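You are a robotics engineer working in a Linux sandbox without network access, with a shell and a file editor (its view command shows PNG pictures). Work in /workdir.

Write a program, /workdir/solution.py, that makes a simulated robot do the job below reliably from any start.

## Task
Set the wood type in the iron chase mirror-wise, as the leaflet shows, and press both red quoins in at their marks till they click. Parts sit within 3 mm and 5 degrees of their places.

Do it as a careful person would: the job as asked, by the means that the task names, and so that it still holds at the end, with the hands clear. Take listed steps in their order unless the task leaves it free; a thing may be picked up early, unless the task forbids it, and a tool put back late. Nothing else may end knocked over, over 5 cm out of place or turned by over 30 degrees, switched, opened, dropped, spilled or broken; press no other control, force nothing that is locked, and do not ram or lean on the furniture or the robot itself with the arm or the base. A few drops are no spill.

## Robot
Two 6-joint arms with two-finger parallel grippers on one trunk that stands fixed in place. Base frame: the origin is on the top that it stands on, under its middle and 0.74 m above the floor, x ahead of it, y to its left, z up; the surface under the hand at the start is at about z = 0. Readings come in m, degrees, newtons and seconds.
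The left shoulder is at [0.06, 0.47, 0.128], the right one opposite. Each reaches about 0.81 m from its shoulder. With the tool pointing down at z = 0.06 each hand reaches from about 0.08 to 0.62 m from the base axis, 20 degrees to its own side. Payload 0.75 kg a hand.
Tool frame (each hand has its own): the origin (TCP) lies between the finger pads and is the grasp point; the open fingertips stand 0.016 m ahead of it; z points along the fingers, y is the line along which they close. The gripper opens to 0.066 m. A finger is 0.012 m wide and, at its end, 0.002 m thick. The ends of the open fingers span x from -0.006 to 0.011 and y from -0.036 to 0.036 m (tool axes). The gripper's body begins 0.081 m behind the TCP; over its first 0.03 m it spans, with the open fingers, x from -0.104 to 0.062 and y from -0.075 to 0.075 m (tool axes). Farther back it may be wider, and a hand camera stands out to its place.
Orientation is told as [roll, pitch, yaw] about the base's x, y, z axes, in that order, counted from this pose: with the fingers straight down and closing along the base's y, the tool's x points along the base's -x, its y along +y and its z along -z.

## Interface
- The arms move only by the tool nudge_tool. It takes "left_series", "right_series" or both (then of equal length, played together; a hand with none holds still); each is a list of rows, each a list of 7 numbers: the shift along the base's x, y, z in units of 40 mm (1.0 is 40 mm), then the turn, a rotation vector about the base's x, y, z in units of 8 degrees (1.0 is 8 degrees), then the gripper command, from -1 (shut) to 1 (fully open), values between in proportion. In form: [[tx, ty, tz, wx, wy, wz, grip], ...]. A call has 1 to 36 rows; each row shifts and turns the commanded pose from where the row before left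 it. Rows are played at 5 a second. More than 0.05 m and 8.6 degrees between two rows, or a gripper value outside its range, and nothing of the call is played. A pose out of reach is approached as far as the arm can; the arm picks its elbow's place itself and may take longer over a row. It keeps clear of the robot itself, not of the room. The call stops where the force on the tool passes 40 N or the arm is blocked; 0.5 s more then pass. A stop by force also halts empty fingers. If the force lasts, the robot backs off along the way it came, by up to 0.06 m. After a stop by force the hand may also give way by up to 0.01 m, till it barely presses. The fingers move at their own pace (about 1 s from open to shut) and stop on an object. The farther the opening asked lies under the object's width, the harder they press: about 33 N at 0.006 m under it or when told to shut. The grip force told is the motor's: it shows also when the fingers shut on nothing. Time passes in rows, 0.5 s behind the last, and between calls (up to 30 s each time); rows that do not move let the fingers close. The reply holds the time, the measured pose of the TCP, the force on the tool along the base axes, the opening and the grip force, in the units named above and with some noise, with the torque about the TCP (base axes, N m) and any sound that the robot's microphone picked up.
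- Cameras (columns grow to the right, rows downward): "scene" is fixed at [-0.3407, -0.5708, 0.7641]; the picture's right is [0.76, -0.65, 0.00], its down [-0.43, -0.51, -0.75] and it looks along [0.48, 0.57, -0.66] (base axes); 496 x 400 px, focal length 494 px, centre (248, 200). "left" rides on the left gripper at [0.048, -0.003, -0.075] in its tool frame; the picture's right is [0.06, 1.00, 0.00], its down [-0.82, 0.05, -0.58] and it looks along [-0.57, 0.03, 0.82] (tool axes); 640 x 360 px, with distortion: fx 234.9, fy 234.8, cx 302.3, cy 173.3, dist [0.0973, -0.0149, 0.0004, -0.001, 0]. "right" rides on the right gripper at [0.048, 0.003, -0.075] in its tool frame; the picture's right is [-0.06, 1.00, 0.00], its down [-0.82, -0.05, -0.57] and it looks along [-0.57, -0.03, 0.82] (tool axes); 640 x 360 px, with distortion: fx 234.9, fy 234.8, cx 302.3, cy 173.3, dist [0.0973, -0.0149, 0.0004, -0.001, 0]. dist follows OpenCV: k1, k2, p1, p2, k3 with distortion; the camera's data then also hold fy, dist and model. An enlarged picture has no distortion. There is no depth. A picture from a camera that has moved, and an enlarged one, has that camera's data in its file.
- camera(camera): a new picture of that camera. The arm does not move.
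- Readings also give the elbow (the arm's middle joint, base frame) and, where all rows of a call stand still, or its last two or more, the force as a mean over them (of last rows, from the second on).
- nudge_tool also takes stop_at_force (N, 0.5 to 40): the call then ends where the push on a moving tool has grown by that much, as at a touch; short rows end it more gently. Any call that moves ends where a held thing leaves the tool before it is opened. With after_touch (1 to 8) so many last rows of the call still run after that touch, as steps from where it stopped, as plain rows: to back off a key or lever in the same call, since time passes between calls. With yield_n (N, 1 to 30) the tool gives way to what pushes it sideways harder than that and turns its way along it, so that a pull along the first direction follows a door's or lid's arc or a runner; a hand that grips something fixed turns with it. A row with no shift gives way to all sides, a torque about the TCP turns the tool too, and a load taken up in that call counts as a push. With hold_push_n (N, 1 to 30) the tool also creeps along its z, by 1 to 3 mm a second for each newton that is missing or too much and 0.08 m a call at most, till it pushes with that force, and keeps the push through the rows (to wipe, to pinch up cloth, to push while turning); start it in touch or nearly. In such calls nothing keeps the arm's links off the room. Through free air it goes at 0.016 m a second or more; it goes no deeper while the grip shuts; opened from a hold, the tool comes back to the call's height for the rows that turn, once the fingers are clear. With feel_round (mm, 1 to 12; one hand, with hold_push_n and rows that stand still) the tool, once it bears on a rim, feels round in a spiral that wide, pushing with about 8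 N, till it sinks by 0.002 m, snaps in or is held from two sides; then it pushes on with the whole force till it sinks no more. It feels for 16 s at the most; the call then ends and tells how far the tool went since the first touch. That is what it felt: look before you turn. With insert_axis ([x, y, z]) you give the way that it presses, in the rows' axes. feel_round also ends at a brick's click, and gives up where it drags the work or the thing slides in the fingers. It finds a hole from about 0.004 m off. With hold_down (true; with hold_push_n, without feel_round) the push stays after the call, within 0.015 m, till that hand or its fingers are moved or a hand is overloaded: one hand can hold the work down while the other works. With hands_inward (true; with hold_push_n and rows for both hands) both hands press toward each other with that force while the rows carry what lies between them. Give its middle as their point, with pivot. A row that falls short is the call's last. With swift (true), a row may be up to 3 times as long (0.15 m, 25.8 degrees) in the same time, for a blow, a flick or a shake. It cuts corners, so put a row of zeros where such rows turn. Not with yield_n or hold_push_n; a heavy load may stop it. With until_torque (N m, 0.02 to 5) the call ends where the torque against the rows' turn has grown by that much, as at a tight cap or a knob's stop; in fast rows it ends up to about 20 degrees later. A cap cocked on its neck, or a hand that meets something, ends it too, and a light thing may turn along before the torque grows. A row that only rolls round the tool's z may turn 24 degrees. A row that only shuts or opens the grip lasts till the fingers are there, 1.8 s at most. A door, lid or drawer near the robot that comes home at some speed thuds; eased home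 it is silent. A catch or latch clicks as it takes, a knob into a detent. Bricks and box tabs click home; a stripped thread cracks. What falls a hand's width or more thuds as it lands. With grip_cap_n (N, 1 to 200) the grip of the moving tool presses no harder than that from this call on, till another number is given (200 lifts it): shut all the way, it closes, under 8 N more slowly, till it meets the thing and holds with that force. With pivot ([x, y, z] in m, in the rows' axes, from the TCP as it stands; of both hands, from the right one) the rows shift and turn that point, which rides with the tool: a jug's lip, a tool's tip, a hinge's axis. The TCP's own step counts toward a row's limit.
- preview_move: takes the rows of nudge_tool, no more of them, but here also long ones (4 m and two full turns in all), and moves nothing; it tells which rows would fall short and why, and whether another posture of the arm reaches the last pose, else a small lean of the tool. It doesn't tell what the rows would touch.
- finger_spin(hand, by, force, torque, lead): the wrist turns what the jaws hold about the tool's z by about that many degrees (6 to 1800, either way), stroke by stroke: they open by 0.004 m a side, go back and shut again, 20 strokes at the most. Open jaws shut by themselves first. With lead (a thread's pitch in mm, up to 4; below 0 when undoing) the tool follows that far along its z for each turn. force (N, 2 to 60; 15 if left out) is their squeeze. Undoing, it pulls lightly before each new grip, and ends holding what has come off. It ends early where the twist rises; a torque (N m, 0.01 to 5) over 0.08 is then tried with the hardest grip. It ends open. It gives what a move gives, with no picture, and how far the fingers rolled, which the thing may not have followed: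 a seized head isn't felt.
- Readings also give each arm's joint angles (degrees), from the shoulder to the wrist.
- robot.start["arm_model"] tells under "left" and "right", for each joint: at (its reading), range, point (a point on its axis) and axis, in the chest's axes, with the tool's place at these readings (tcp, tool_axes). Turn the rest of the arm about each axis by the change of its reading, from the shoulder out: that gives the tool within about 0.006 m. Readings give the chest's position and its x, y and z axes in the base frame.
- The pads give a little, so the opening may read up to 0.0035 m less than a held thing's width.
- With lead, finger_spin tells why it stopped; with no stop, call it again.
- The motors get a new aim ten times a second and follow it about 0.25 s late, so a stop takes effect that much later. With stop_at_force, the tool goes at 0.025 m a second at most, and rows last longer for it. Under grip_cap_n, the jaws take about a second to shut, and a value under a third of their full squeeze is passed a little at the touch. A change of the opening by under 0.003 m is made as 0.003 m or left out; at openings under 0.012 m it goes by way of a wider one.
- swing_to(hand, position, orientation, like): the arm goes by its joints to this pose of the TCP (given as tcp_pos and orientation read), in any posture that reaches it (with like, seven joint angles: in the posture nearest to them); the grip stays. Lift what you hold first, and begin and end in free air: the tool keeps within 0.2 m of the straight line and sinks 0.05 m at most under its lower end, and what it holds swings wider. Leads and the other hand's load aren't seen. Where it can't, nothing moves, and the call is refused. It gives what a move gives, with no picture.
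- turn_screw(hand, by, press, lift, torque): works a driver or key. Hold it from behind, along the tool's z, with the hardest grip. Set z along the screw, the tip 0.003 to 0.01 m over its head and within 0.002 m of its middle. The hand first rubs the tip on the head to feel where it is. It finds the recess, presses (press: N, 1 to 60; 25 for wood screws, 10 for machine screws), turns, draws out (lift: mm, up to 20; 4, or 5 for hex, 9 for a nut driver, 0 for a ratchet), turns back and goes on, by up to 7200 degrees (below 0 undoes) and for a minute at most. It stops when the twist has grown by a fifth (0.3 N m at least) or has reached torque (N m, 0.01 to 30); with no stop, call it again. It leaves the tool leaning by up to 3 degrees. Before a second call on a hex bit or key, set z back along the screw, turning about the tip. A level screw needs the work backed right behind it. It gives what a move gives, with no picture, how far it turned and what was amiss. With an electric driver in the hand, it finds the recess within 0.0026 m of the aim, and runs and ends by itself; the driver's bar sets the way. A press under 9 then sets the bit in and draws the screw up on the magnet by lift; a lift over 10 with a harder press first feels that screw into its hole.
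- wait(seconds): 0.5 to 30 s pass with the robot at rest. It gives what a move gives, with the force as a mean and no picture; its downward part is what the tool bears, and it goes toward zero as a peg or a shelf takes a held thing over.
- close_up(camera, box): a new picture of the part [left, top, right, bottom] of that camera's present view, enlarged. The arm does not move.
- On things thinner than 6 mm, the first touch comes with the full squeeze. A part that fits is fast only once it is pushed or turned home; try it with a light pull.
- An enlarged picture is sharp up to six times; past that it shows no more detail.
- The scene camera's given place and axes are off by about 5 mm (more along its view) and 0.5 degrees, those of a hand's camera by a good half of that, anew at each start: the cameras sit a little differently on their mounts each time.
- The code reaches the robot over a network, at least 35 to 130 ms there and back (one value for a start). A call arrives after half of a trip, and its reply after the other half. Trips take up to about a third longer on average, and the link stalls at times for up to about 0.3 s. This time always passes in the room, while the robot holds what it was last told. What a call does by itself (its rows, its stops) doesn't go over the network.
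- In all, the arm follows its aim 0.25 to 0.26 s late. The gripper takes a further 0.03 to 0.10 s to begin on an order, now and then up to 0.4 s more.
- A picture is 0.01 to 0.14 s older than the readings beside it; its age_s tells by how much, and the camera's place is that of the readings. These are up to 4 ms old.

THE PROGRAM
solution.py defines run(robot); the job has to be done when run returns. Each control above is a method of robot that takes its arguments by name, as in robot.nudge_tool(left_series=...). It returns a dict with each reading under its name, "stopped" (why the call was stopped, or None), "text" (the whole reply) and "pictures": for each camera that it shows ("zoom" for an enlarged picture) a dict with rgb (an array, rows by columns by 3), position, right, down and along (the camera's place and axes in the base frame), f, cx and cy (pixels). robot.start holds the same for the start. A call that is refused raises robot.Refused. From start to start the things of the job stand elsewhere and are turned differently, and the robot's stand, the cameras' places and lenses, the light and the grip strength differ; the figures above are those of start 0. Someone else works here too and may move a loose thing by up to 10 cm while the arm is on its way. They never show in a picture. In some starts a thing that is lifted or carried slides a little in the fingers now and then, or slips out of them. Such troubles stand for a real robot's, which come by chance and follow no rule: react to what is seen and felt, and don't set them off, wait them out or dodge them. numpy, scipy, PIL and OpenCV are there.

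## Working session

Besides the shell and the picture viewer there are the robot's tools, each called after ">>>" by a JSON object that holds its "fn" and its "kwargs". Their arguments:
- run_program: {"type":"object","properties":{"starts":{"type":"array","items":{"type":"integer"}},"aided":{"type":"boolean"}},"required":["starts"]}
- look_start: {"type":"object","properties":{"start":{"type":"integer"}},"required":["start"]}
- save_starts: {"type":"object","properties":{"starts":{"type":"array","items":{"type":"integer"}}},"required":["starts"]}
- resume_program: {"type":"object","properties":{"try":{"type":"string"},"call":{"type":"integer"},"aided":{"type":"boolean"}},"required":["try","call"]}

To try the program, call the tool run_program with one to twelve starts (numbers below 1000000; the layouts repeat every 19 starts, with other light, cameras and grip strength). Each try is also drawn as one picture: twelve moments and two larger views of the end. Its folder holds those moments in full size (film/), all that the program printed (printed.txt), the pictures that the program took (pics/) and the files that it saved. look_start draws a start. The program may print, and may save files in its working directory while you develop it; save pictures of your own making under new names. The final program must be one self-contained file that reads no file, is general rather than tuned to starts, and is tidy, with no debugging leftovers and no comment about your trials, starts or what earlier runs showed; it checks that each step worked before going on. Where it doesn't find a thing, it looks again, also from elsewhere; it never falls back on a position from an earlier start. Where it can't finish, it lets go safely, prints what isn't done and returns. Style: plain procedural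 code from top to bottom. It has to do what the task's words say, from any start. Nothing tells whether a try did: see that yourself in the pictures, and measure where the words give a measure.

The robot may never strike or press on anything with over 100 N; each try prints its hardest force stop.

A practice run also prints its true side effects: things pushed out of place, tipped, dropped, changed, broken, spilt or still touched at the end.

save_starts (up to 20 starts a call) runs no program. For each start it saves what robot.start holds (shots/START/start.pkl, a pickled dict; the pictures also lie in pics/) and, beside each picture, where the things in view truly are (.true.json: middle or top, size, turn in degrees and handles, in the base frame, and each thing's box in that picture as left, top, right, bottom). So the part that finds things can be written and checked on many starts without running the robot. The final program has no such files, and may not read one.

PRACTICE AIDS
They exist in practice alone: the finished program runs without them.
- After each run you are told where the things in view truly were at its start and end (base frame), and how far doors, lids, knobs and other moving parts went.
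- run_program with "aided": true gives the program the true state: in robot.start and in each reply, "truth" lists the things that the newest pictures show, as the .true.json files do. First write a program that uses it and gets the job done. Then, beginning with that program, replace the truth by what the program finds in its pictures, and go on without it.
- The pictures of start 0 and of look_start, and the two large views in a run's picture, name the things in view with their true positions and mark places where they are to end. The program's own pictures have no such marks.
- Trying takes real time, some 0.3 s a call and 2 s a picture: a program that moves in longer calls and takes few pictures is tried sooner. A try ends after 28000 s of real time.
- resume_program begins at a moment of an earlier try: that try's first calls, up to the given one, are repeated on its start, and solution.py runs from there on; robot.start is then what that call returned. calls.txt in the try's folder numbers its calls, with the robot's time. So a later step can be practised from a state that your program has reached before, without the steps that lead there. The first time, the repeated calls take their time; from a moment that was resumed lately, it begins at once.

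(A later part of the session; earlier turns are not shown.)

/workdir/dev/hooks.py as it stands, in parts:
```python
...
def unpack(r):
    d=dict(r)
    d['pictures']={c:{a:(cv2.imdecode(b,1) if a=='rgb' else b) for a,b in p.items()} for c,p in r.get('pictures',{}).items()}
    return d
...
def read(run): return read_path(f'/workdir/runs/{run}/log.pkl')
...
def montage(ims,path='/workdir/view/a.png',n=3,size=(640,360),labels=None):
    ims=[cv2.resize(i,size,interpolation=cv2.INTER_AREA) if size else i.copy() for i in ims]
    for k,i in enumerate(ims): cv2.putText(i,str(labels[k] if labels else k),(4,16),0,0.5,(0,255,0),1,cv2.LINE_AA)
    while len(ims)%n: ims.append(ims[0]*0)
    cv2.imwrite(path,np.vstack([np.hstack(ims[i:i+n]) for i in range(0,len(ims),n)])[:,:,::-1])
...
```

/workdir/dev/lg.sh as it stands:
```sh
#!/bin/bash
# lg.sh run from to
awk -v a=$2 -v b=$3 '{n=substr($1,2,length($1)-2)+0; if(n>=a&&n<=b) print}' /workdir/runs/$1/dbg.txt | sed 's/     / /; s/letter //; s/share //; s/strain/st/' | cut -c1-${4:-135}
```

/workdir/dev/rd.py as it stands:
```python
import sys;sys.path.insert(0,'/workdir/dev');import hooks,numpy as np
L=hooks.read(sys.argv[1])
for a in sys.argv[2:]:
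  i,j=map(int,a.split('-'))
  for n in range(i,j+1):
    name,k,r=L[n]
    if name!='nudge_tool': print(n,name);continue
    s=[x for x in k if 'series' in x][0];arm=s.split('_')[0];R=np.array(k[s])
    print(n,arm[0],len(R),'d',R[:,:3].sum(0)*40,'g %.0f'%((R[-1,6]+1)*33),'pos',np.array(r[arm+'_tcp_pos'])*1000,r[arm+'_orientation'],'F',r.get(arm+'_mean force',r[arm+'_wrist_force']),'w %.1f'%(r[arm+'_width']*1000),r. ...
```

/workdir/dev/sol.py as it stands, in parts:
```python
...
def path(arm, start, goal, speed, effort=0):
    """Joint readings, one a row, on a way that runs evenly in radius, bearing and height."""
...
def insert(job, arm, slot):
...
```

>>> {"fn": "run_program", "kwargs": {"starts": [16,17,18,34,21,38,41,44,46,106]}}

```text
start 16: the program ran to its end; ended at 1318 s after 718 calls; force stops 0; side effects: none; picture: runs/025_start16/film.png
truly, at the start (base frame, m): letter p block middle [0.13, -0.197, 0.012], turned 88.0 degrees; letter o block middle [0.122, 0.1, 0.012], turned -49.0 degrees; letter t block middle [0.115, -0.305, 0.012], turned -69.0 degrees; letter s block middle [0.098, 0.327, 0.012], turned 110.0 degrees; wide spacer middle [0.447, 0.375, 0.008], turned 76.0 degrees; ampersand block middle [0.117, 0.196, 0.012], turned 128.0 degrees; thin reglet middle [0.292, 0.524, 0.008], turned 142.0 degrees; letter p block middle [0.455, 0.303, 0.012], turned 20.0 degrees; letter r block middle [0.409, -0.06, 0.012], turned -22.0 degrees; letter i block middle [0.318, -0.045, 0.012], turned -8.0 degrees; letter n block middle [0.117, -0.091, 0.012], turned 133.0 degrees; letter t block middle [0.334, 0.377, 0.012], turned 86.0 degrees; letter s block middle [0.216, -0.092, 0.012], turned -120.0 degrees; narrow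 spacer middle [0.298, 0.292, 0.008], turned -112.0 degrees; thick reglet middle [0.314, -0.167, 0.008], turned 70.0 degrees; wedge quoin middle [0.422, 0.229, 0.008], turned -176.0 degrees
truly, at the end (base frame, m): letter p block middle [0.325, 0.028, 0.024], turned -90.0 degrees; letter o block middle [0.325, 0.057, 0.024], turned 90.0 degrees; letter t block middle [0.274, 0.131, 0.024], turned -90.0 degrees; letter s block middle [0.274, 0.156, 0.024], turned -90.0 degrees; wide spacer middle [0.325, 0.137, 0.02], turned 90.0 degrees; ampersand block middle [0.325, 0.168, 0.024], turned -90.0 degrees; thin reglet middle [0.3, 0.1, 0.02], turned 90.0 degrees; letter p block middle [0.274, 0.028, 0.024], turned -90.0 degrees; letter r block middle [0.274, 0.057, 0.024], turned -90.0 degrees; letter i block middle [0.274, 0.079, 0.024], turned 90.0 degrees; letter n block middle [0.274, 0.102, 0.024], turned -90.0 degrees; letter t block middle [0.325, 0.085, 0.024], turned -90.0 degrees; letter s block middle [0.325, 0.111, 0.024], turned -90.0 degrees; narrow spacer middle [0.274, 0.178, 0.02], turned 90.0 degrees; thick reglet middle [0.247, 0.1, 0.02], turned -90.0 degrees; wedge quoin middle [0.232, 0.145, 0.023], turned 90.0 degrees
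[460] Trouble: the letter R is not where it was
[718] The forme is set, and both quoins have clicked home.

start 17: the program ran to its end; ended at 1205 s after 659 calls; force stops 0; side effects: none; picture: runs/025_start17/film.png
truly, at the start (base frame, m): letter p block middle [0.362, -0.17, 0.012], turned 151.0 degrees; letter o block middle [0.29, 0.303, 0.012], turned -13.0 degrees; letter t block middle [0.069, 0.125, 0.012], turned 49.0 degrees; letter s block middle [0.414, 0.401, 0.012], turned 37.0 degrees; wide spacer middle [0.311, 0.219, 0.008], turned 139.0 degrees; thin reglet middle [0.172, 0.23, 0.008], turned 7.0 degrees; letter p block middle [0.193, 0.448, 0.012], turned -27.0 degrees; letter r block middle [0.274, -0.209, 0.012], turned 33.0 degrees; letter i block middle [0.122, 0.017, 0.012], turned -172.0 degrees; letter n block middle [0.292, -0.135, 0.012], turned -123.0 degrees; letter t block middle [0.186, 0.348, 0.012], turned -167.0 degrees; letter s block middle [0.08, -0.05, 0.012], turned -120.0 degrees; narrow spacer middle [0.043, 0.243, 0.008], turned -97.0 degrees; thick reglet middle [0.435, -0.033, 0.008], turned -93.0 degrees; wedge quoin middle [0.388, 0.072, 0.011], turned -105.0 degrees; wedge quoin middle [0.38, -0.041, 0.011], turned -107.0 degrees
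truly, at the end (base frame, m): letter p block middle [0.275, -0.022, 0.024], turned -90.0 degrees; letter o block middle [0.275, 0.008, 0.024], turned -90.0 degrees; letter t block middle [0.275, 0.036, 0.024], turned -90.0 degrees; letter s block middle [0.224, 0.107, 0.024], turned -90.0 degrees; wide spacer middle [0.275, 0.087, 0.02], turned 90.0 degrees; ampersand block middle [0.275, 0.118, 0.024], turned -90.0 degrees; thin reglet middle [0.25, 0.05, 0.02], turned -90.0 degrees; letter p block middle [0.224, -0.022, 0.024], turned -90.0 degrees; letter r block middle [0.224, 0.007, 0.024], turned -90.0 degrees; letter i block middle [0.224, 0.029, 0.024], turned -90.0 degrees; letter n block middle [0.224, 0.052, 0.024], turned -90.0 degrees; letter t block middle [0.224, 0.081, 0.024], turned -90.0 degrees; letter s block middle [0.275, 0.061, 0.024], turned -90.0 degrees; narrow spacer middle [0.224, 0.128, 0.02], turned -90.0 degrees; thick reglet middle [0.197, 0.05, 0.02], turned -90.0 degrees; wedge quoin middle [0.182, 0.095, 0.023], turned 90.0 degrees
[317] Trouble: the narrow spacer is not where it was
[659] The forme is set, and both quoins have clicked home.

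start 18: the program ran to its end; ended at 1366 s after 743 calls; force stops 0; side effects: none; picture: runs/025_start18/film.png
truly, at the start (base frame, m): letter p block middle [0.46, -0.183, 0.012], turned 90.0 degrees; letter o block middle [0.209, 0.149, 0.012], turned 21.0 degrees; letter t block middle [0.18, -0.2, 0.012], turned -58.0 degrees; letter s block middle [0.344, 0.21, 0.012], turned 120.0 degrees; wide spacer middle [0.335, 0.352, 0.008], turned 84.0 degrees; ampersand block middle [0.249, -0.208, 0.012], turned -13.0 degrees; thin reglet middle [0.103, 0.03, 0.008], turned 70.0 degrees; letter p block middle [0.061, 0.338, 0.012], turned -102.0 degrees; letter r block middle [0.21, -0.311, 0.012], turned -113.0 degrees; letter i block middle [0.407, 0.013, 0.012], turned 24.0 degrees; letter n block middle [0.422, -0.333, 0.012], turned -103.0 degrees; letter t block middle [0.266, 0.298, 0.012], turned 133.0 degrees; letter s block middle [0.08, -0.093, 0.012], turned -104.0 degrees; narrow spacer middle [0.221, 0.207, 0.008], turned 62.0 degrees; thick reglet middle [0.379, -0.207, 0.008], turned 79.0 degrees; wedge quoin middle [0.435, 0.138, 0.008], turned -106.0 degrees
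truly, at the end (base frame, m): letter p block middle [0.325, -0.072, 0.024], turned -90.0 degrees; letter o block middle [0.325, -0.043, 0.024], turned 90.0 degrees; letter t block middle [0.325, -0.015, 0.024], turned -90.0 degrees; letter s block middle [0.325, 0.011, 0.024], turned -90.0 degrees; wide spacer middle [0.325, 0.037, 0.02], turned 90.0 degrees; ampersand block middle [0.325, 0.068, 0.024], turned -90.0 degrees; thin reglet middle [0.3, 0.0, 0.02], turned 90.0 degrees; letter p block middle [0.274, -0.072, 0.024], turned -90.0 degrees; letter r block middle [0.274, -0.044, 0.024], turned -90.0 degrees; letter i block middle [0.274, -0.022, 0.024], turned -90.0 degrees; letter n block middle [0.274, 0.002, 0.024], turned -90.0 degrees; letter t block middle [0.274, 0.031, 0.024], turned -90.0 degrees; letter s block middle [0.274, 0.056, 0.024], turned -90.0 degrees; narrow spacer middle [0.274, 0.078, 0.02], turned -90.0 degrees; thick reglet middle [0.247, 0.0, 0.02], turned 90.0 degrees; wedge quoin middle [0.232, 0.045, 0.023], turned 90.0 degrees
[604] Trouble: the quoin is not where it was
[743] The forme is set, and both quoins have clicked home.

start 34: the program ran to its end; ended at 77 s after 45 calls; force stops 0; side effects: none; picture: runs/025_start34/film.png
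truly, at the start (base frame, m): letter p block middle [0.071, -0.18, 0.012], turned 129.0 degrees; letter o block middle [0.352, 0.273, 0.012], turned 78.0 degrees; letter t block middle [0.381, -0.367, 0.012], turned 39.0 degrees; letter s block middle [0.057, 0.093, 0.012], turned -63.0 degrees; wide spacer middle [0.003, -0.107, 0.008], turned -127.0 degrees; ampersand block middle [0.293, -0.364, 0.012], turned 18.0 degrees; thin reglet middle [0.221, 0.157, 0.008], turned -1.0 degrees; letter p block middle [0.23, 0.279, 0.012], turned -24.0 degrees; letter r block middle [0.136, -0.355, 0.012], turned -78.0 degrees; letter i block middle [0.167, 0.091, 0.012], turned -21.0 degrees; letter n block middle [0.417, -0.506, 0.012], turned -56.0 degrees; letter t block middle [0.125, 0.249, 0.012], turned -114.0 degrees; letter s block middle [0.362, -0.304, 0.012], turned -78.0 degrees; narrow spacer middle [0.199, 0.21, 0.008], turned -57.0 degrees; thick reglet middle [0.37, -0.433, 0.008], turned 3.0 degrees; wedge quoin middle [0.404, -0.067, 0.008], turned -47.0 degrees
truly, at the end (base frame, m): letter p block middle [0.071, -0.18, 0.012], turned 129.0 degrees; letter o block middle [0.352, 0.273, 0.012], turned 78.0 degrees; letter t block middle [0.381, -0.367, 0.012], turned 39.0 degrees; letter s block middle [0.057, 0.093, 0.012], turned -63.0 degrees; wide spacer middle [0.003, -0.107, 0.008], turned -127.0 degrees; ampersand block middle [0.293, -0.364, 0.012], turned 18.0 degrees; thin reglet middle [0.221, 0.157, 0.008], turned -1.0 degrees; letter p block middle [0.23, 0.279, 0.012], turned -24.0 degrees; letter r block middle [0.136, -0.355, 0.012], turned -78.0 degrees; letter i block middle [0.167, 0.091, 0.012], turned -21.0 degrees; letter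 n block middle [0.417, -0.506, 0.012], turned -56.0 degrees; letter t block middle [0.125, 0.249, 0.012], turned -114.0 degrees; letter s block middle [0.362, -0.304, 0.012], turned -78.0 degrees; narrow spacer middle [0.199, 0.21, 0.008], turned -57.0 degrees; thick reglet middle [0.37, -0.433, 0.008], turned 3.0 degrees; wedge quoin middle [0.404, -0.067, 0.008], turned -47.0 degrees
[15] Trouble: the left arm was stopped: stopped in row 4 (left hand): the arm was blocked (upper arm on something outside); the commanded pose is now the measured one
[30] Trouble: the left arm was stopped: stopped in row 4 (left hand): the arm was blocked (upper arm on something outside); the commanded pose is now the measured one
[45] Trouble: the left arm was stopped: stopped in row 4 (left hand): the arm was blocked (upper arm on something outside); the commanded pose is now the measured one
[45] Not done, no part is set: the left arm was stopped: stopped in row 4 (left hand): the arm was blocked (upper arm on something outside); the commanded pose is now the measured one.

start 21: the program ran to its end; ended at 1296 s after 716 calls; force stops 0; side effects: none; picture: runs/025_start21/film.png
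truly, at the start (base frame, m): letter p block middle [0.448, -0.219, 0.012], turned 69.0 degrees; letter o block middle [0.323, 0.286, 0.012], turned 79.0 degrees; letter t block middle [0.093, -0.188, 0.012], turned -149.0 degrees; letter s block middle [0.175, 0.159, 0.012], turned -116.0 degrees; wide spacer middle [0.449, 0.076, 0.008], turned 168.0 degrees; ampersand block middle [0.479, -0.011, 0.012], turned -33.0 degrees; thin reglet middle [0.365, 0.193, 0.008], turned 39.0 degrees; letter p block middle [0.135, 0.297, 0.012], turned -143.0 degrees; letter r block middle [0.16, -0.331, 0.012], turned 9.0 degrees; letter i block middle [0.239, 0.253, 0.012], turned 145.0 degrees; letter n block middle [0.123, -0.01, 0.012], turned -165.0 degrees; letter t block middle [0.478, 0.175, 0.012], turned -30.0 degrees; letter s block middle [0.317, -0.298, 0.012], turned 150.0 degrees; narrow spacer middle [0.128, 0.097, 0.008], turned 71.0 degrees; thick reglet middle [0.378, -0.316, 0.008], turned -98.0 degrees; wedge quoin middle [0.413, -0.042, 0.008], turned 129.0 degrees
truly, at the end (base frame, m): letter p block middle [0.325, -0.072, 0.024], turned -90.0 degrees; letter o block middle [0.325, -0.043, 0.024], turned -90.0 degrees; letter t block middle [0.274, 0.031, 0.024], turned -90.0 degrees; letter s block middle [0.325, 0.011, 0.024], turned -90.0 degrees; wide spacer middle [0.325, 0.037, 0.02], turned -90.0 degrees; ampersand block middle [0.325, 0.068, 0.024], turned -90.0 degrees; thin reglet middle [0.3, 0.0, 0.02], turned 90.0 degrees; letter p block middle [0.274, -0.072, 0.024], turned -90.0 degrees; letter r block middle [0.274, -0.043, 0.024], turned -90.0 degrees; letter i block middle [0.274, -0.021, 0.024], turned 90.0 degrees; letter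 n block middle [0.274, 0.002, 0.024], turned -90.0 degrees; letter t block middle [0.325, -0.015, 0.024], turned -90.0 degrees; letter s block middle [0.274, 0.057, 0.024], turned -90.0 degrees; narrow spacer middle [0.274, 0.078, 0.02], turned 90.0 degrees; thick reglet middle [0.247, 0.0, 0.02], turned -90.0 degrees; wedge quoin middle [0.232, 0.045, 0.023], turned 90.0 degrees
[716] The forme is set, and both quoins have clicked home.

start 38: the program ran to its end; ended at 1410 s after 786 calls; force stops 0; side effects: none; picture: runs/025_start38/film.png
truly, at the start (base frame, m): letter p block middle [0.109, -0.023, 0.012], turned 157.0 degrees; letter o block middle [0.318, 0.181, 0.012], turned 28.0 degrees; letter t block middle [0.366, -0.162, 0.012], turned 69.0 degrees; letter s block middle [0.446, 0.377, 0.012], turned -167.0 degrees; wide spacer middle [0.424, 0.047, 0.008], turned -162.0 degrees; ampersand block middle [0.289, -0.214, 0.012], turned 163.0 degrees; thin reglet middle [0.266, 0.317, 0.008], turned 141.0 degrees; letter p block middle [0.014, 0.31, 0.012], turned 65.0 degrees; letter r block middle [0.504, -0.312, 0.012], turned 177.0 degrees; letter i block middle [0.159, 0.295, 0.012], turned -111.0 degrees; letter n block middle [0.158, -0.152, 0.012], turned -13.0 degrees; letter t block middle [0.097, 0.174, 0.012], turned 144.0 degrees; letter s block middle [0.326, -0.283, 0.012], turned 133.0 degrees; narrow spacer middle [0.147, 0.074, 0.008], turned 179.0 degrees; thick reglet middle [0.056, -0.241, 0.008], turned -98.0 degrees; wedge quoin middle [0.386, 0.152, 0.008], turned -175.0 degrees
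truly, at the end (base frame, m): letter p block middle [0.325, -0.072, 0.024], turned -90.0 degrees; letter o block middle [0.325, -0.042, 0.024], turned 90.0 degrees; letter t block middle [0.325, -0.014, 0.024], turned -90.0 degrees; letter s block middle [0.274, 0.056, 0.024], turned -90.0 degrees; wide spacer middle [0.325, 0.037, 0.02], turned -90.0 degrees; ampersand block middle [0.325, 0.068, 0.024], turned -90.0 degrees; thin reglet middle [0.3, 0.0, 0.02], turned 90.0 degrees; letter p block middle [0.274, -0.072, 0.024], turned -90.0 degrees; letter r block middle [0.274, -0.043, 0.024], turned -90.0 degrees; letter i block middle [0.274, -0.021, 0.024], turned -90.0 degrees; letter n block middle [0.274, 0.002, 0.024], turned -90.0 degrees; letter t block middle [0.274, 0.031, 0.024], turned -90.0 degrees; letter s block middle [0.325, 0.011, 0.024], turned -90.0 degrees; narrow spacer middle [0.274, 0.078, 0.02], turned 90.0 degrees; thick reglet middle [0.064, 0.165, 0.006], turned -116.0 degrees; wedge quoin middle [0.386, 0.152, 0.008], turned -175.0 degrees
[375] Trouble: the letter N lies otherwise than thought
[533] Trouble: the right arm was stopped: stopped in row 6 (right hand): the held thing left the tool; the commanded pose is now the measured one
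[576] Trouble: the right arm was stopped: stopped in row 8 (right hand): the held thing left the tool; the commanded pose is now the measured one
[636] Trouble: the right arm was stopped: stopped in row 6 (right hand): the held thing left the tool; the commanded pose is now the measured one
[786] Not done: the thick reglet is not in its place; the quoin is not in its place; the quoin is not in its place; 0 of the 2 quoins clicked home. The last trouble: the right arm was stopped: stopped in row 6 (right hand): the held thing left the tool; the commanded pose is now the measured one.

start 41: the program ran to its end; ended at 1288 s after 704 calls; force stops 0; side effects: none; picture: runs/025_start41/film.png
truly, at the start (base frame, m): letter p block middle [0.402, 0.0, 0.012], turned -167.0 degrees; letter o block middle [0.256, -0.187, 0.012], turned 82.0 degrees; letter t block middle [0.029, -0.251, 0.012], turned 1.0 degrees; letter s block middle [0.258, 0.451, 0.012], turned -44.0 degrees; wide spacer middle [0.34, 0.256, 0.008], turned 25.0 degrees; ampersand block middle [0.467, -0.056, 0.012], turned 140.0 degrees; thin reglet middle [0.169, 0.196, 0.008], turned -144.0 degrees; letter p block middle [0.043, 0.31, 0.012], turned -30.0 degrees; letter r block middle [0.526, -0.254, 0.012], turned -118.0 degrees; letter i block middle [0.132, -0.018, 0.012], turned 99.0 degrees; letter n block middle [0.046, -0.161, 0.012], turned -178.0 degrees; letter t block middle [0.345, 0.19, 0.012], turned 0.0 degrees; letter s block middle [0.299, -0.292, 0.012], turned 43.0 degrees; narrow spacer middle [0.397, 0.294, 0.008], turned -141.0 degrees; thick reglet middle [0.383, -0.261, 0.008], turned 84.0 degrees; wedge quoin middle [0.438, 0.173, 0.008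], turned 149.0 degrees
truly, at the end (base frame, m): letter p block middle [0.325, -0.072, 0.024], turned -90.0 degrees; letter o block middle [0.325, -0.042, 0.024], turned 90.0 degrees; letter t block middle [0.274, 0.031, 0.024], turned -90.0 degrees; letter s block middle [0.274, 0.057, 0.024], turned -90.0 degrees; wide spacer middle [0.325, 0.037, 0.02], turned -90.0 degrees; ampersand block middle [0.325, 0.068, 0.024], turned -90.0 degrees; thin reglet middle [0.3, 0.0, 0.02], turned -90.0 degrees; letter p block middle [0.274, -0.072, 0.024], turned -90.0 degrees; letter r block middle [0.274, -0.043, 0.024], turned -90.0 degrees; letter i block middle [0.274, -0.021, 0.024], turned 90.0 degrees; letter n block middle [0.274, 0.002, 0.024], turned -90.0 degrees; letter t block middle [0.325, -0.014, 0.024], turned -90.0 degrees; letter s block middle [0.325, 0.011, 0.024], turned -90.0 degrees; narrow spacer middle [0.274, 0.078, 0.02], turned 90.0 degrees; thick reglet middle [0.247, 0.0, 0.02], turned -90.0 degrees; wedge quoin middle [0.232, 0.045, 0.023], turned 90.0 degrees
[704] The forme is set, and both quoins have clicked home.

start 44: the program ran to its end; ended at 1233 s after 659 calls; force stops 0; side effects: none; picture: runs/025_start44/film.png
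truly, at the start (base frame, m): letter p block middle [0.458, -0.266, 0.012], turned -179.0 degrees; letter o block middle [0.176, 0.303, 0.012], turned -3.0 degrees; letter t block middle [0.252, -0.237, 0.012], turned -179.0 degrees; letter s block middle [0.446, 0.303, 0.012], turned 95.0 degrees; wide spacer middle [0.413, 0.37, 0.008], turned -107.0 degrees; ampersand block middle [0.069, -0.199, 0.012], turned -66.0 degrees; thin reglet middle [0.428, 0.182, 0.008], turned 63.0 degrees; letter p block middle [0.109, -0.092, 0.012], turned 138.0 degrees; letter r block middle [0.451, -0.346, 0.012], turned -142.0 degrees; letter i block middle [0.365, 0.298, 0.012], turned 78.0 degrees; letter n block middle [0.165, -0.266, 0.012], turned 104.0 degrees; letter t block middle [0.096, 0.257, 0.012], turned 26.0 degrees; letter s block middle [0.163, -0.175, 0.012], turned 61.0 degrees; narrow spacer middle [0.319, 0.369, 0.008], turned -131.0 degrees; thick reglet middle [0.338, -0.294, 0.008], turned -76.0 degrees; wedge quoin middle [0.433, -0.048, 0.008], turned -132.0 degrees
truly, at the end (base frame, m): letter p block middle [0.325, -0.122, 0.024], turned -90.0 degrees; letter o block middle [0.325, -0.092, 0.024], turned 90.0 degrees; letter t block middle [0.325, -0.064, 0.024], turned -90.0 degrees; letter s block middle [0.274, 0.007, 0.024], turned -90.0 degrees; wide spacer middle [0.325, -0.012, 0.02], turned -90.0 degrees; ampersand block middle [0.325, 0.018, 0.024], turned -90.0 degrees; thin reglet middle [0.3, -0.05, 0.02], turned 90.0 degrees; letter p block middle [0.274, -0.122, 0.024], turned -90.0 degrees; letter r block middle [0.274, -0.093, 0.024], turned -90.0 degrees; letter i block middle [0.274, -0.071, 0.024], turned 90.0 degrees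; letter n block middle [0.274, -0.048, 0.024], turned -90.0 degrees; letter t block middle [0.274, -0.019, 0.024], turned -90.0 degrees; letter s block middle [0.325, -0.038, 0.024], turned -90.0 degrees; narrow spacer middle [0.274, 0.028, 0.02], turned 90.0 degrees; thick reglet middle [0.247, -0.05, 0.02], turned -90.0 degrees; wedge quoin middle [0.232, -0.005, 0.023], turned -90.0 degrees
[659] The forme is set, and both quoins have clicked home.

start 46: the program ran to its end; ended at 1269 s after 651 calls; force stops 0; side effects: none; picture: runs/025_start46/film.png
truly, at the start (base frame, m): letter p block middle [0.268, -0.215, 0.012], turned 152.0 degrees; letter o block middle [0.328, 0.3, 0.012], turned 130.0 degrees; letter t block middle [0.384, -0.184, 0.012], turned -60.0 degrees; letter s block middle [0.158, 0.315, 0.012], turned -119.0 degrees; wide spacer middle [0.032, 0.276, 0.008], turned -137.0 degrees; ampersand block middle [0.111, -0.129, 0.012], turned 51.0 degrees; thin reglet middle [0.185, 0.215, 0.008], turned -17.0 degrees; letter p block middle [0.458, 0.117, 0.012], turned -16.0 degrees; letter r block middle [0.106, -0.223, 0.012], turned -137.0 degrees; letter i block middle [0.317, 0.202, 0.012], turned -82.0 degrees; letter n block middle [0.46, -0.22, 0.012], turned -104.0 degrees; letter t block middle [0.22, 0.382, 0.012], turned -86.0 degrees; letter s block middle [0.388, -0.276, 0.012], turned 159.0 degrees; narrow spacer middle [0.392, 0.19, 0.008], turned -87.0 degrees; thick reglet middle [0.473, -0.013, 0.008], turned 95.0 degrees; wedge quoin middle [0.393, 0.116, 0.008], turned -86.0 degrees
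truly, at the end (base frame, m): letter p block middle [0.325, -0.072, 0.024], turned -90.0 degrees; letter o block middle [0.325, -0.042, 0.024], turned -90.0 degrees; letter t block middle [0.325, -0.014, 0.024], turned -90.0 degrees; letter s block middle [0.274, 0.057, 0.024], turned -90.0 degrees; wide spacer middle [0.325, 0.037, 0.02], turned 90.0 degrees; ampersand block middle [0.325, 0.068, 0.024], turned -90.0 degrees; thin reglet middle [0.3, 0.0, 0.02], turned 90.0 degrees; letter p block middle [0.274, -0.072, 0.024], turned -90.0 degrees; letter r block middle [0.274, -0.043, 0.024], turned -90.0 degrees; letter i block middle [0.274, -0.021, 0.024], turned 90.0 degrees; letter n block middle [0.274, 0.002, 0.024], turned -90.0 degrees; letter t block middle [0.274, 0.031, 0.024], turned -90.0 degrees; letter s block middle [0.325, 0.011, 0.024], turned -90.0 degrees; narrow spacer middle [0.274, 0.078, 0.02], turned -90.0 degrees; thick reglet middle [0.247, 0.0, 0.02], turned -90.0 degrees; wedge quoin middle [0.232, 0.045, 0.023], turned 90.0 degrees
[307] Trouble: the narrow spacer is not where it was
[651] The forme is set, and both quoins have clicked home.

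start 106: the program ran to its end; ended at 1809 s after 1051 calls; force stops 1, the hardest at 40 N; side effects: none; picture: runs/025_start106/film.png
truly, at the start (base frame, m): letter p block middle [0.079, -0.274, 0.012], turned -81.0 degrees; letter o block middle [0.361, 0.14, 0.012], turned 6.0 degrees; letter t block middle [0.313, -0.296, 0.012], turned -27.0 degrees; letter s block middle [0.434, 0.073, 0.012], turned 49.0 degrees; wide spacer middle [0.079, -0.031, 0.008], turned -152.0 degrees; ampersand block middle [0.374, -0.386, 0.012], turned 105.0 degrees; thin reglet middle [0.156, 0.276, 0.008], turned -42.0 degrees; letter p block middle [0.23, 0.073, 0.012], turned -52.0 degrees; letter r block middle [0.151, -0.192, 0.012], turned 7.0 degrees; letter i block middle [0.081, -0.112, 0.012], turned 155.0 degrees; letter n block middle [0.441, -0.365, 0.012], turned -7.0 degrees; letter t block middle [0.255, 0.156, 0.012], turned 115.0 degrees; letter s block middle [0.385, -0.281, 0.012], turned -153.0 degrees; narrow spacer middle [0.082, 0.053, 0.008], turned -31.0 degrees; thick reglet middle [0.555, -0.39, 0.008], turned -71.0 degrees; wedge quoin middle [0.44, -0.119, 0.008], turned 131.0 degrees
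truly, at the end (base frame, m): letter p block middle [0.274, -0.172, 0.024], turned -90.0 degrees; letter o block middle [0.325, -0.142, 0.024], turned 90.0 degrees; letter t block middle [0.325, -0.114, 0.024], turned -90.0 degrees; letter s block middle [0.325, -0.088, 0.024], turned -90.0 degrees; wide spacer middle [0.325, -0.062, 0.02], turned 90.0 degrees; ampersand block middle [0.325, -0.032, 0.024], turned -90.0 degrees; thin reglet middle [0.3, -0.1, 0.02], turned -90.0 degrees; letter p block middle [0.325, -0.172, 0.024], turned -90.0 degrees; letter r block middle [0.274, -0.143, 0.024], turned -90.0 degrees; letter i block middle [0.274, -0.121, 0.024], turned -90.0 degrees; letter n block middle [0.274, -0.098, 0.024], turned -90.0 degrees; letter t block middle [0.274, -0.069, 0.024], turned -90.0 degrees; letter s block middle [0.274, -0.043, 0.024], turned -90.0 degrees; narrow spacer middle [0.274, -0.022, 0.02], turned 90.0 degrees; thick reglet middle [0.247, -0.1, 0.02], turned 90.0 degrees; wedge quoin middle [0.232, -0.145, 0.023], turned 90.0 degrees
[144] Trouble: the right arm was stopped: out of reach
[161] Trouble: the right arm was stopped: out of reach
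[809] Trouble: the quoin does not go down into its place
[867] Trouble: the quoin does not go down into its place
[926] Trouble: the quoin does not go down into its place
[1009] Trouble: the right arm was stopped: stopped in row 6 (right hand): the force on the tool passed its limit at 40 N (the readings are from after the stop); the commanded pose is now the measured one
[1051] The forme is set, and both quoins have clicked home.
```

View /workdir/runs/025_start34/film.png

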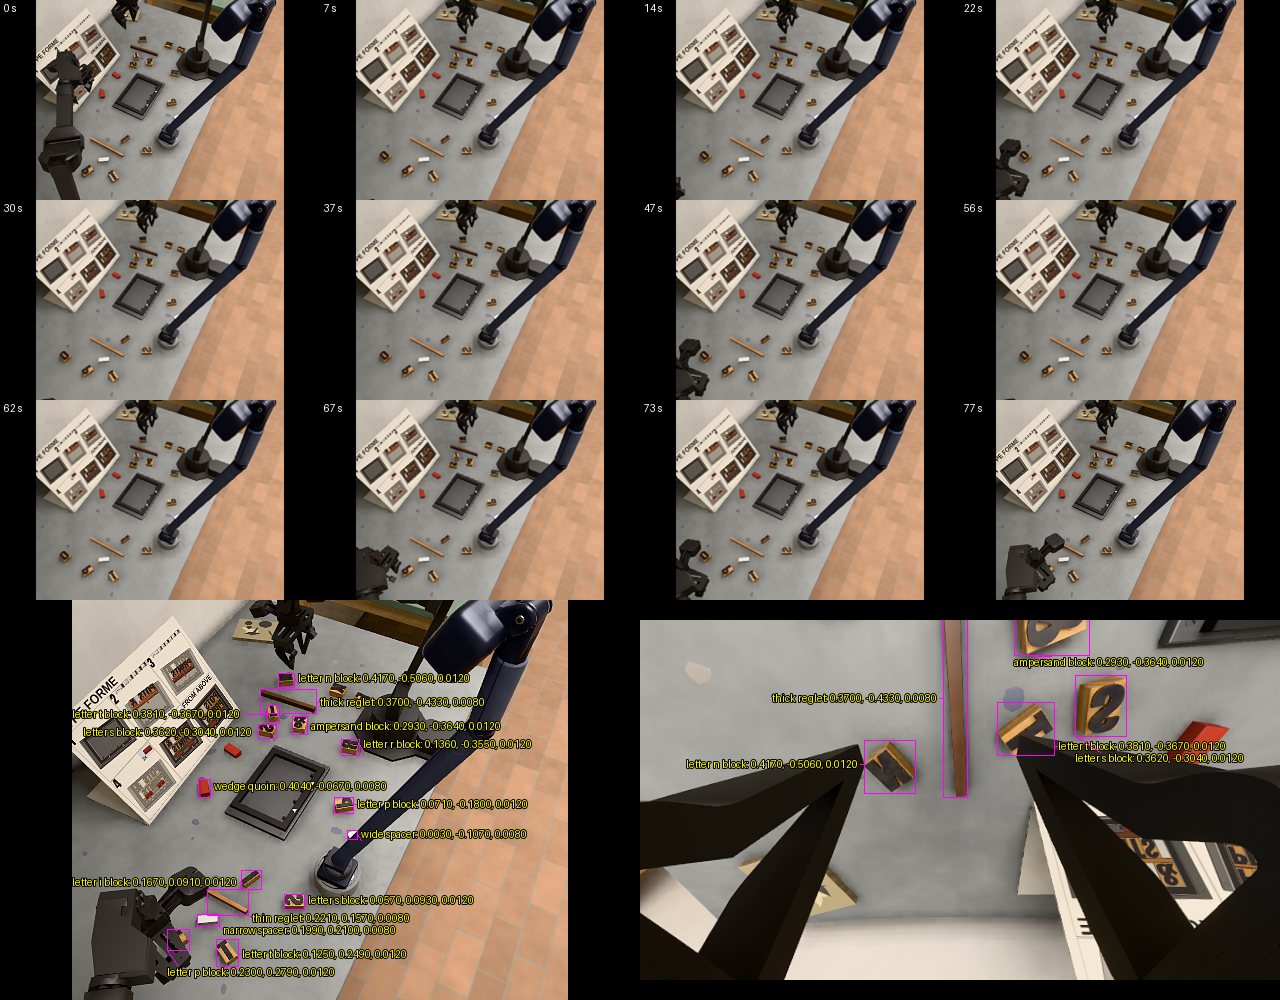

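```bash
cd /workdir; python3 dev/rd.py 025_start34 11-16 | cut -c1-170; python3 - <<'EOF'
import sys;sys.path.insert(0,'dev');import hooks
L=hooks.read('025_start34')
for n in (13,15): print(L[n][2]['left_joint angles'],L[n][2]['left_elbow'])
EOF
dev/lg.sh 025_start38 515 680 170
```

```text
11 l 22 d [26.87 41.05 -0.18] g 66 pos [216.6 397.2 195.8] [-0.2, -0.1, -69.3] F [2.7, -0.8, 1.6] w 66.0  
12 camera
13 l 10 d [-57.82 -69.24   0.17] g 66 pos [158.2 328.4 198.3] [-0.2, 0.2, -98.9] F [-0.8, -0.2, -1.6] w 66.0  
14 camera
15 l 12 d [-102.28  -32.39   -0.58] g 66 pos [156.2 327.1 198.2] [-0.2, 0.2, -100.4] F [0.8, -0.1, 0.5] w 66.0  stopped in row 4 (left hand): the arm was blocked (upper a
16 l 17 d [188.28 118.91 -26.54] g 66 pos [342.5 444.  168.2] [0.4, -0.2, -4.9] F [-1.2, -0.9, -0.6] w 66.0  
[55.3, -35.6, 0.0, 127.3, 0.0, 88.7, -43.7] [-0.0121, 0.574, 0.4071]
[56.0, -35.7, 0.0, 127.3, 0.0, 88.7, -44.5] [-0.011, 0.575, 0.4061]
[517] push P -0.3 0.4 0.2 -0.0 0.1 0.2
[518] back -4.1 1.7 2.3 0.1 0.1 0.2
[522] chase  0.91 n 210 st 0.1 | -0.1 0.8 -0.1 0.1 -0.1 0.0
[522] place narrow spacer 0.94 n 122 st 0.7 | -11.3 78.3 0.1 0.1 -0.1 -89.4
[522] place S 0.79 n 334 st 4.7 | -11.3 56.4 0.7 0.3 -0.2 -89.8
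[522] place T 0.73 n 327 st 7.3 | -11.1 30.5 0.8 0.4 -0.4 -89.9
[522] place N 0.76 n 387 st 6.1 | -10.9 1.8 0.7 0.3 -0.7 -89.8
[522] place I 0.76 n 248 st 4.3 | -10.8 -21.3 0.4 0.3 -0.2 -89.8
[522] place R 0.77 n 362 st 7.7 | -10.8 -43.0 0.9 0.5 -0.5 -89.6
[522] place P 0.81 n 315 st 6.7 | -10.7 -71.9 0.9 0.1 -0.6 -90.0
[522] thick reglet 53.2 -241.3 1.3 1.6 0.3 82.6 right cost 0.0 grip 0.0 0.0 11.0 0.0 0.0 0.0  t 1138
[526] identify thick reglet 0.74 n 415 st 0.9 | 54.6 -241.2 -0.5 -0.5 0.1 82.8
[528] second thick reglet 0.81 n 270 st 0.3 | 54.4 -240.8 -0.6 -0.2 -0.5 -97.3
[532] grip thick reglet 0.92 n 216 st 0.4 | moved -0.1 -0.0 -0.1 -0.1 -0.2 0.0 | grip 0.5 0.0 10.6 0.1 0.2 -0.0 w 11.7
[533] !! Trouble: the right arm was stopped: stopped in row 6 (right hand): the held thing left the tool; the commanded pose is now the measured one
[548] thick reglet 101.6 -190.9 6.5 69.2 -69.5 -69.7 right cost 55.0 grip -0.0 1.0 8.0 -90.0 -0.1 0.1 via 198.2 -210.6 6.3 79.6 -49.9 -49.9 t 1181
[551] identify thick reglet 0.76 n 418 st 0.4 | 102.6 -190.3 5.8 69.1 -69.7 -69.4
[553] second thick reglet 0.85 n 279 st 5.9 | 102.2 -188.8 4.1 69.2 -69.7 -69.7
[557] grip thick reglet 0.91 n 217 st 0.0 | moved 0.2 -0.0 -0.0 0.0 0.1 -0.1 | grip -0.3 0.0 8.0 -90.0 -0.3 0.4 w 14.7
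[560] grip thick reglet 0.93 n 217 st 0.0 | moved 0.1 0.0 -0.0 -0.0 0.1 -0.0 | grip -0.4 0.1 8.0 -90.0 -0.3 0.4 w 14.7
[566] thick reglet 198.3 -212.3 6.3 79.6 -49.9 -49.9 right cost 55.0 grip 0.0 1.2 8.0 0.0 127.3 127.3 via 99.1 -151.4 6.3 89.5 -10.9 -10.9 t 1205
[570] identify thick reglet 0.91 n 376 st 3.6 | 198.2 -214.5 4.3 79.2 -50.2 -49.0
[572] second thick reglet 0.88 n 269 st 0.9 | 199.0 -214.6 4.2 79.1 -50.3 -48.8
[576] !! Trouble: the right arm was stopped: stopped in row 8 (right hand): the held thing left the tool; the commanded pose is now the measured one
[590] thick reglet 163.5 -225.8 6.5 56.4 83.9 86.4 right cost 55.0 grip 0.0 1.0 8.0 0.2 127.2 127.2 via 173.5 -182.9 6.3 39.3 102.9 102.9 t 1251
[593] identify thick reglet 0.80 n 376 st 2.9 | 162.5 -226.3 4.2 57.2 83.6 86.9
[595] second thick reglet 0.87 n 273 st 0.2 | 162.6 -226.4 4.2 57.1 83.7 86.9
[599] grip thick reglet 0.95 n 221 st 0.4 | moved -0.2 0.1 0.0 -0.1 -0.6 0.2 | grip -1.3 1.0 7.9 0.6 -127.3 -127.1 w 15.0
[602] grip thick reglet 0.96 n 222 st 0.1 | moved -0.1 0.0 0.0 -0.1 -0.1 -0.0 | grip -1.4 1.0 7.9 0.7 -127.4 -127.0 w 15.0
[608] thick reglet 174.3 -184.5 6.3 39.3 102.9 102.9 right cost 55.0 grip 0.0 1.2 8.0 0.0 127.3 127.3 via 59.5 -251.7 6.3 57.7 84.9 84.9 t 1274
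[611] identify thick reglet 0.73 n 384 st 0.5 | 172.9 -186.0 6.2 39.3 102.9 102.9
[613] second thick reglet 0.78 n 273 st 1.6 | 172.5 -186.1 5.1 39.5 102.8 102.9
[617] grip thick reglet 0.91 n 217 st 0.9 | moved 0.4 0.0 -0.1 -0.0 -0.3 -0.1 | grip -0.0 1.2 8.0 -0.0 -127.2 -127.1 w 14.7
[620] grip thick reglet 0.94 n 218 st 0.3 | moved -0.3 -0.0 -0.1 -0.0 -0.1 -0.0 | grip -0.3 1.2 8.0 0.1 -127.2 -127.1 w 14.7
[628] thick reglet 59.7 -254.0 6.3 57.7 84.9 84.9 right cost 55.0 grip 0.0 1.2 8.0 0.0 127.3 127.3 via 393.4 -259.6 6.3 42.7 100.0 100.0 t 1295
[631] identify thick reglet 0.79 n 376 st 2.4 | 58.3 -255.4 4.2 58.3 84.7 85.3
[633] second thick reglet 0.85 n 275 st 0.6 | 58.0 -254.9 3.6 58.3 84.7 85.3
[636] !! Trouble: the right arm was stopped: stopped in row 6 (right hand): the held thing left the tool; the commanded pose is now the measured one
[651] thick reglet 58.3 -255.6 6.6 58.0 84.3 84.8 right cost 55.0 grip 0.0 0.9 8.0 0.2 127.2 127.2 via 340.3 -230.7 6.3 84.9 -35.2 -35.2 t 1332
[654] identify thick reglet 0.79 n 376 st 3.1 | 57.2 -254.9 3.8 58.8 84.0 85.2
[656] second thick reglet 0.85 n 275 st 0.2 | 56.9 -254.8 3.6 58.7 84.0 85.1
[661] grip thick reglet 0.92 n 218 st 0.4 | moved -0.4 0.0 0.0 0.0 -0.6 -0.1 | grip -1.1 0.5 8.0 0.3 -127.0 -127.1 w 14.7
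[664] grip thick reglet 0.75 n 219 st 4.7 | moved 0.3 -0.1 -0.3 -0.2 -1.3 -0.1 | grip -0.8 0.8 8.1 1.7 -126.5 -126.2 w 14.7
[670] thick reglet 340.1 -231.4 6.3 84.9 -35.2 -35.2 right cost 55.0 grip 0.0 1.2 8.0 -90.0 -0.0 -0.0 via 112.1 -120.9 6.3 70.2 -67.9 -67.9 t 1357
[674] identify thick reglet 0.82 n 376 st 3.8 | 337.6 -231.4 5.4 85.3 -34.4 -36.0
[676] second thick reglet 0.83 n 273 st 0.4 | 337.5 -231.4 5.4 85.3 -34.6 -35.8
[680] grip thick reglet 0.92 n 217 st 0.4 | moved -0.2 0.0 0.0 0.1 -0.8 0.2 | grip 0.1 0.7 8.0 -90.1 0.4 -0.7 w 14.7
```

```bash
cd /workdir; python3 - <<'EOF'
import sys;sys.path.insert(0,'dev');import hooks,numpy as np
L=hooks.read('025_start34')
print(L[0][2]['pictures']['scene']['position'])
ims=[];lab=[]
for n in (0,2,6,8):
    r=hooks.unpack(L[n][2]);ims.append(r['pictures']['left']['rgb']);lab.append(n)
hooks.montage(ims,n=2,labels=lab,size=(480,270))
EOF
grep "grip .*moved" runs/025_start38/dbg.txt | awk '{for(i=1;i<=NF;i++) if($i=="moved"){d=sqrt($(i+1)^2+$(i+3)^2); p=$(i+5); if(d>1.8||p>3||p<-3) print}}' | cut -c1-150; python3 dev/rd.py 025_start38 529-533 573-576 634-636 | cut -c1-150
```

```text
[-0.16  0.41  0.97]
[463]     grip letter P share 0.85 n 301 strain 1.4 | moved -0.1 -0.0 -1.8 0.0 0.1 0.1 | grip -0.3 0.0 12.6 0.0 -9.9 -0.1 w 41.1
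[772]     grip thick reglet share 0.71 n 221 strain 5.4 | moved -2.7 -0.4 -0.1 0.1 -1.1 -0.5 | grip 2.7 0.5 7.7 -90.2 1.3 -1.1 w 14.7
529 r 7 d [ -0.81   0.47 -20.33] g 27 pos [  59.2 -239.4   25.2] [-1.0, 1.1, 83.9] F [-0.2, -2.2, -2.1] w 27.0  
530 r 1 d [0. 0. 0.] g 0 pos [  59.2 -239.4   25.3] [-1.0, 1.2, 83.9] F [0.3, -3.61, -0.82] w 11.7  
531 r 8 d [ 0.78 -1.43 45.06] g 0 pos [  59.  -238.9   70. ] [-1.1, 1.4, 83.8] F [1.4, 0.4, -3.9] w 11.7  
532 camera
533 r 17 d [184.64 236.02  17.08] g 0 pos [  98.1 -148.    72.5] [-1.3, 2.0, 86.1] F [0.3, 2.6, 1.4] w 0.0  stopped in row 6 (right hand): the held th
573 r 7 d [ -0.44   0.89 -20.19] g 30 pos [ 195.8 -224.8   22. ] [-0.4, -2.2, -63.1] F [-1.0, -3.3, -2.0] w 29.7  
574 r 5 d [-0.08  0.06 -0.45] g 30 pos [ 195.7 -224.4   21.3] [-0.3, -2.2, -62.8] F [0.3, 1.7, -0.5] w 29.7  
575 r 1 d [0. 0. 0.] g 0 pos [ 196.2 -224.2   21.3] [-0.2, -2.2, -62.9] F [0.0, -0.74, -0.27] w 14.7  
576 r 8 d [ 0.6  -1.01 45.85] g 0 pos [ 196.7 -223.5   67.6] [0.0, -2.3, -62.9] F [0.8, 0.1, 0.9] w 0.0  stopped in row 8 (right hand): the held thing
634 r 7 d [  0.39   0.64 -21.14] g 30 pos [  67.7 -251.2   20.2] [-0.3, 0.5, 112.4] F [-0.2, -3.2, -0.3] w 29.7  
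635 r 1 d [0. 0. 0.] g 0 pos [  67.6 -249.6   20.1] [-0.4, 0.1, 112.5] F [-0.31, -2.12, -0.27] w 14.7  
636 r 8 d [ 0.4   0.35 45.28] g 0 pos [  67.5 -248.8   64.7] [-0.6, 0.1, 112.4] F [-0.1, -0.3, 2.1] w 0.0  stopped in row 6 (right hand): the held thi
```

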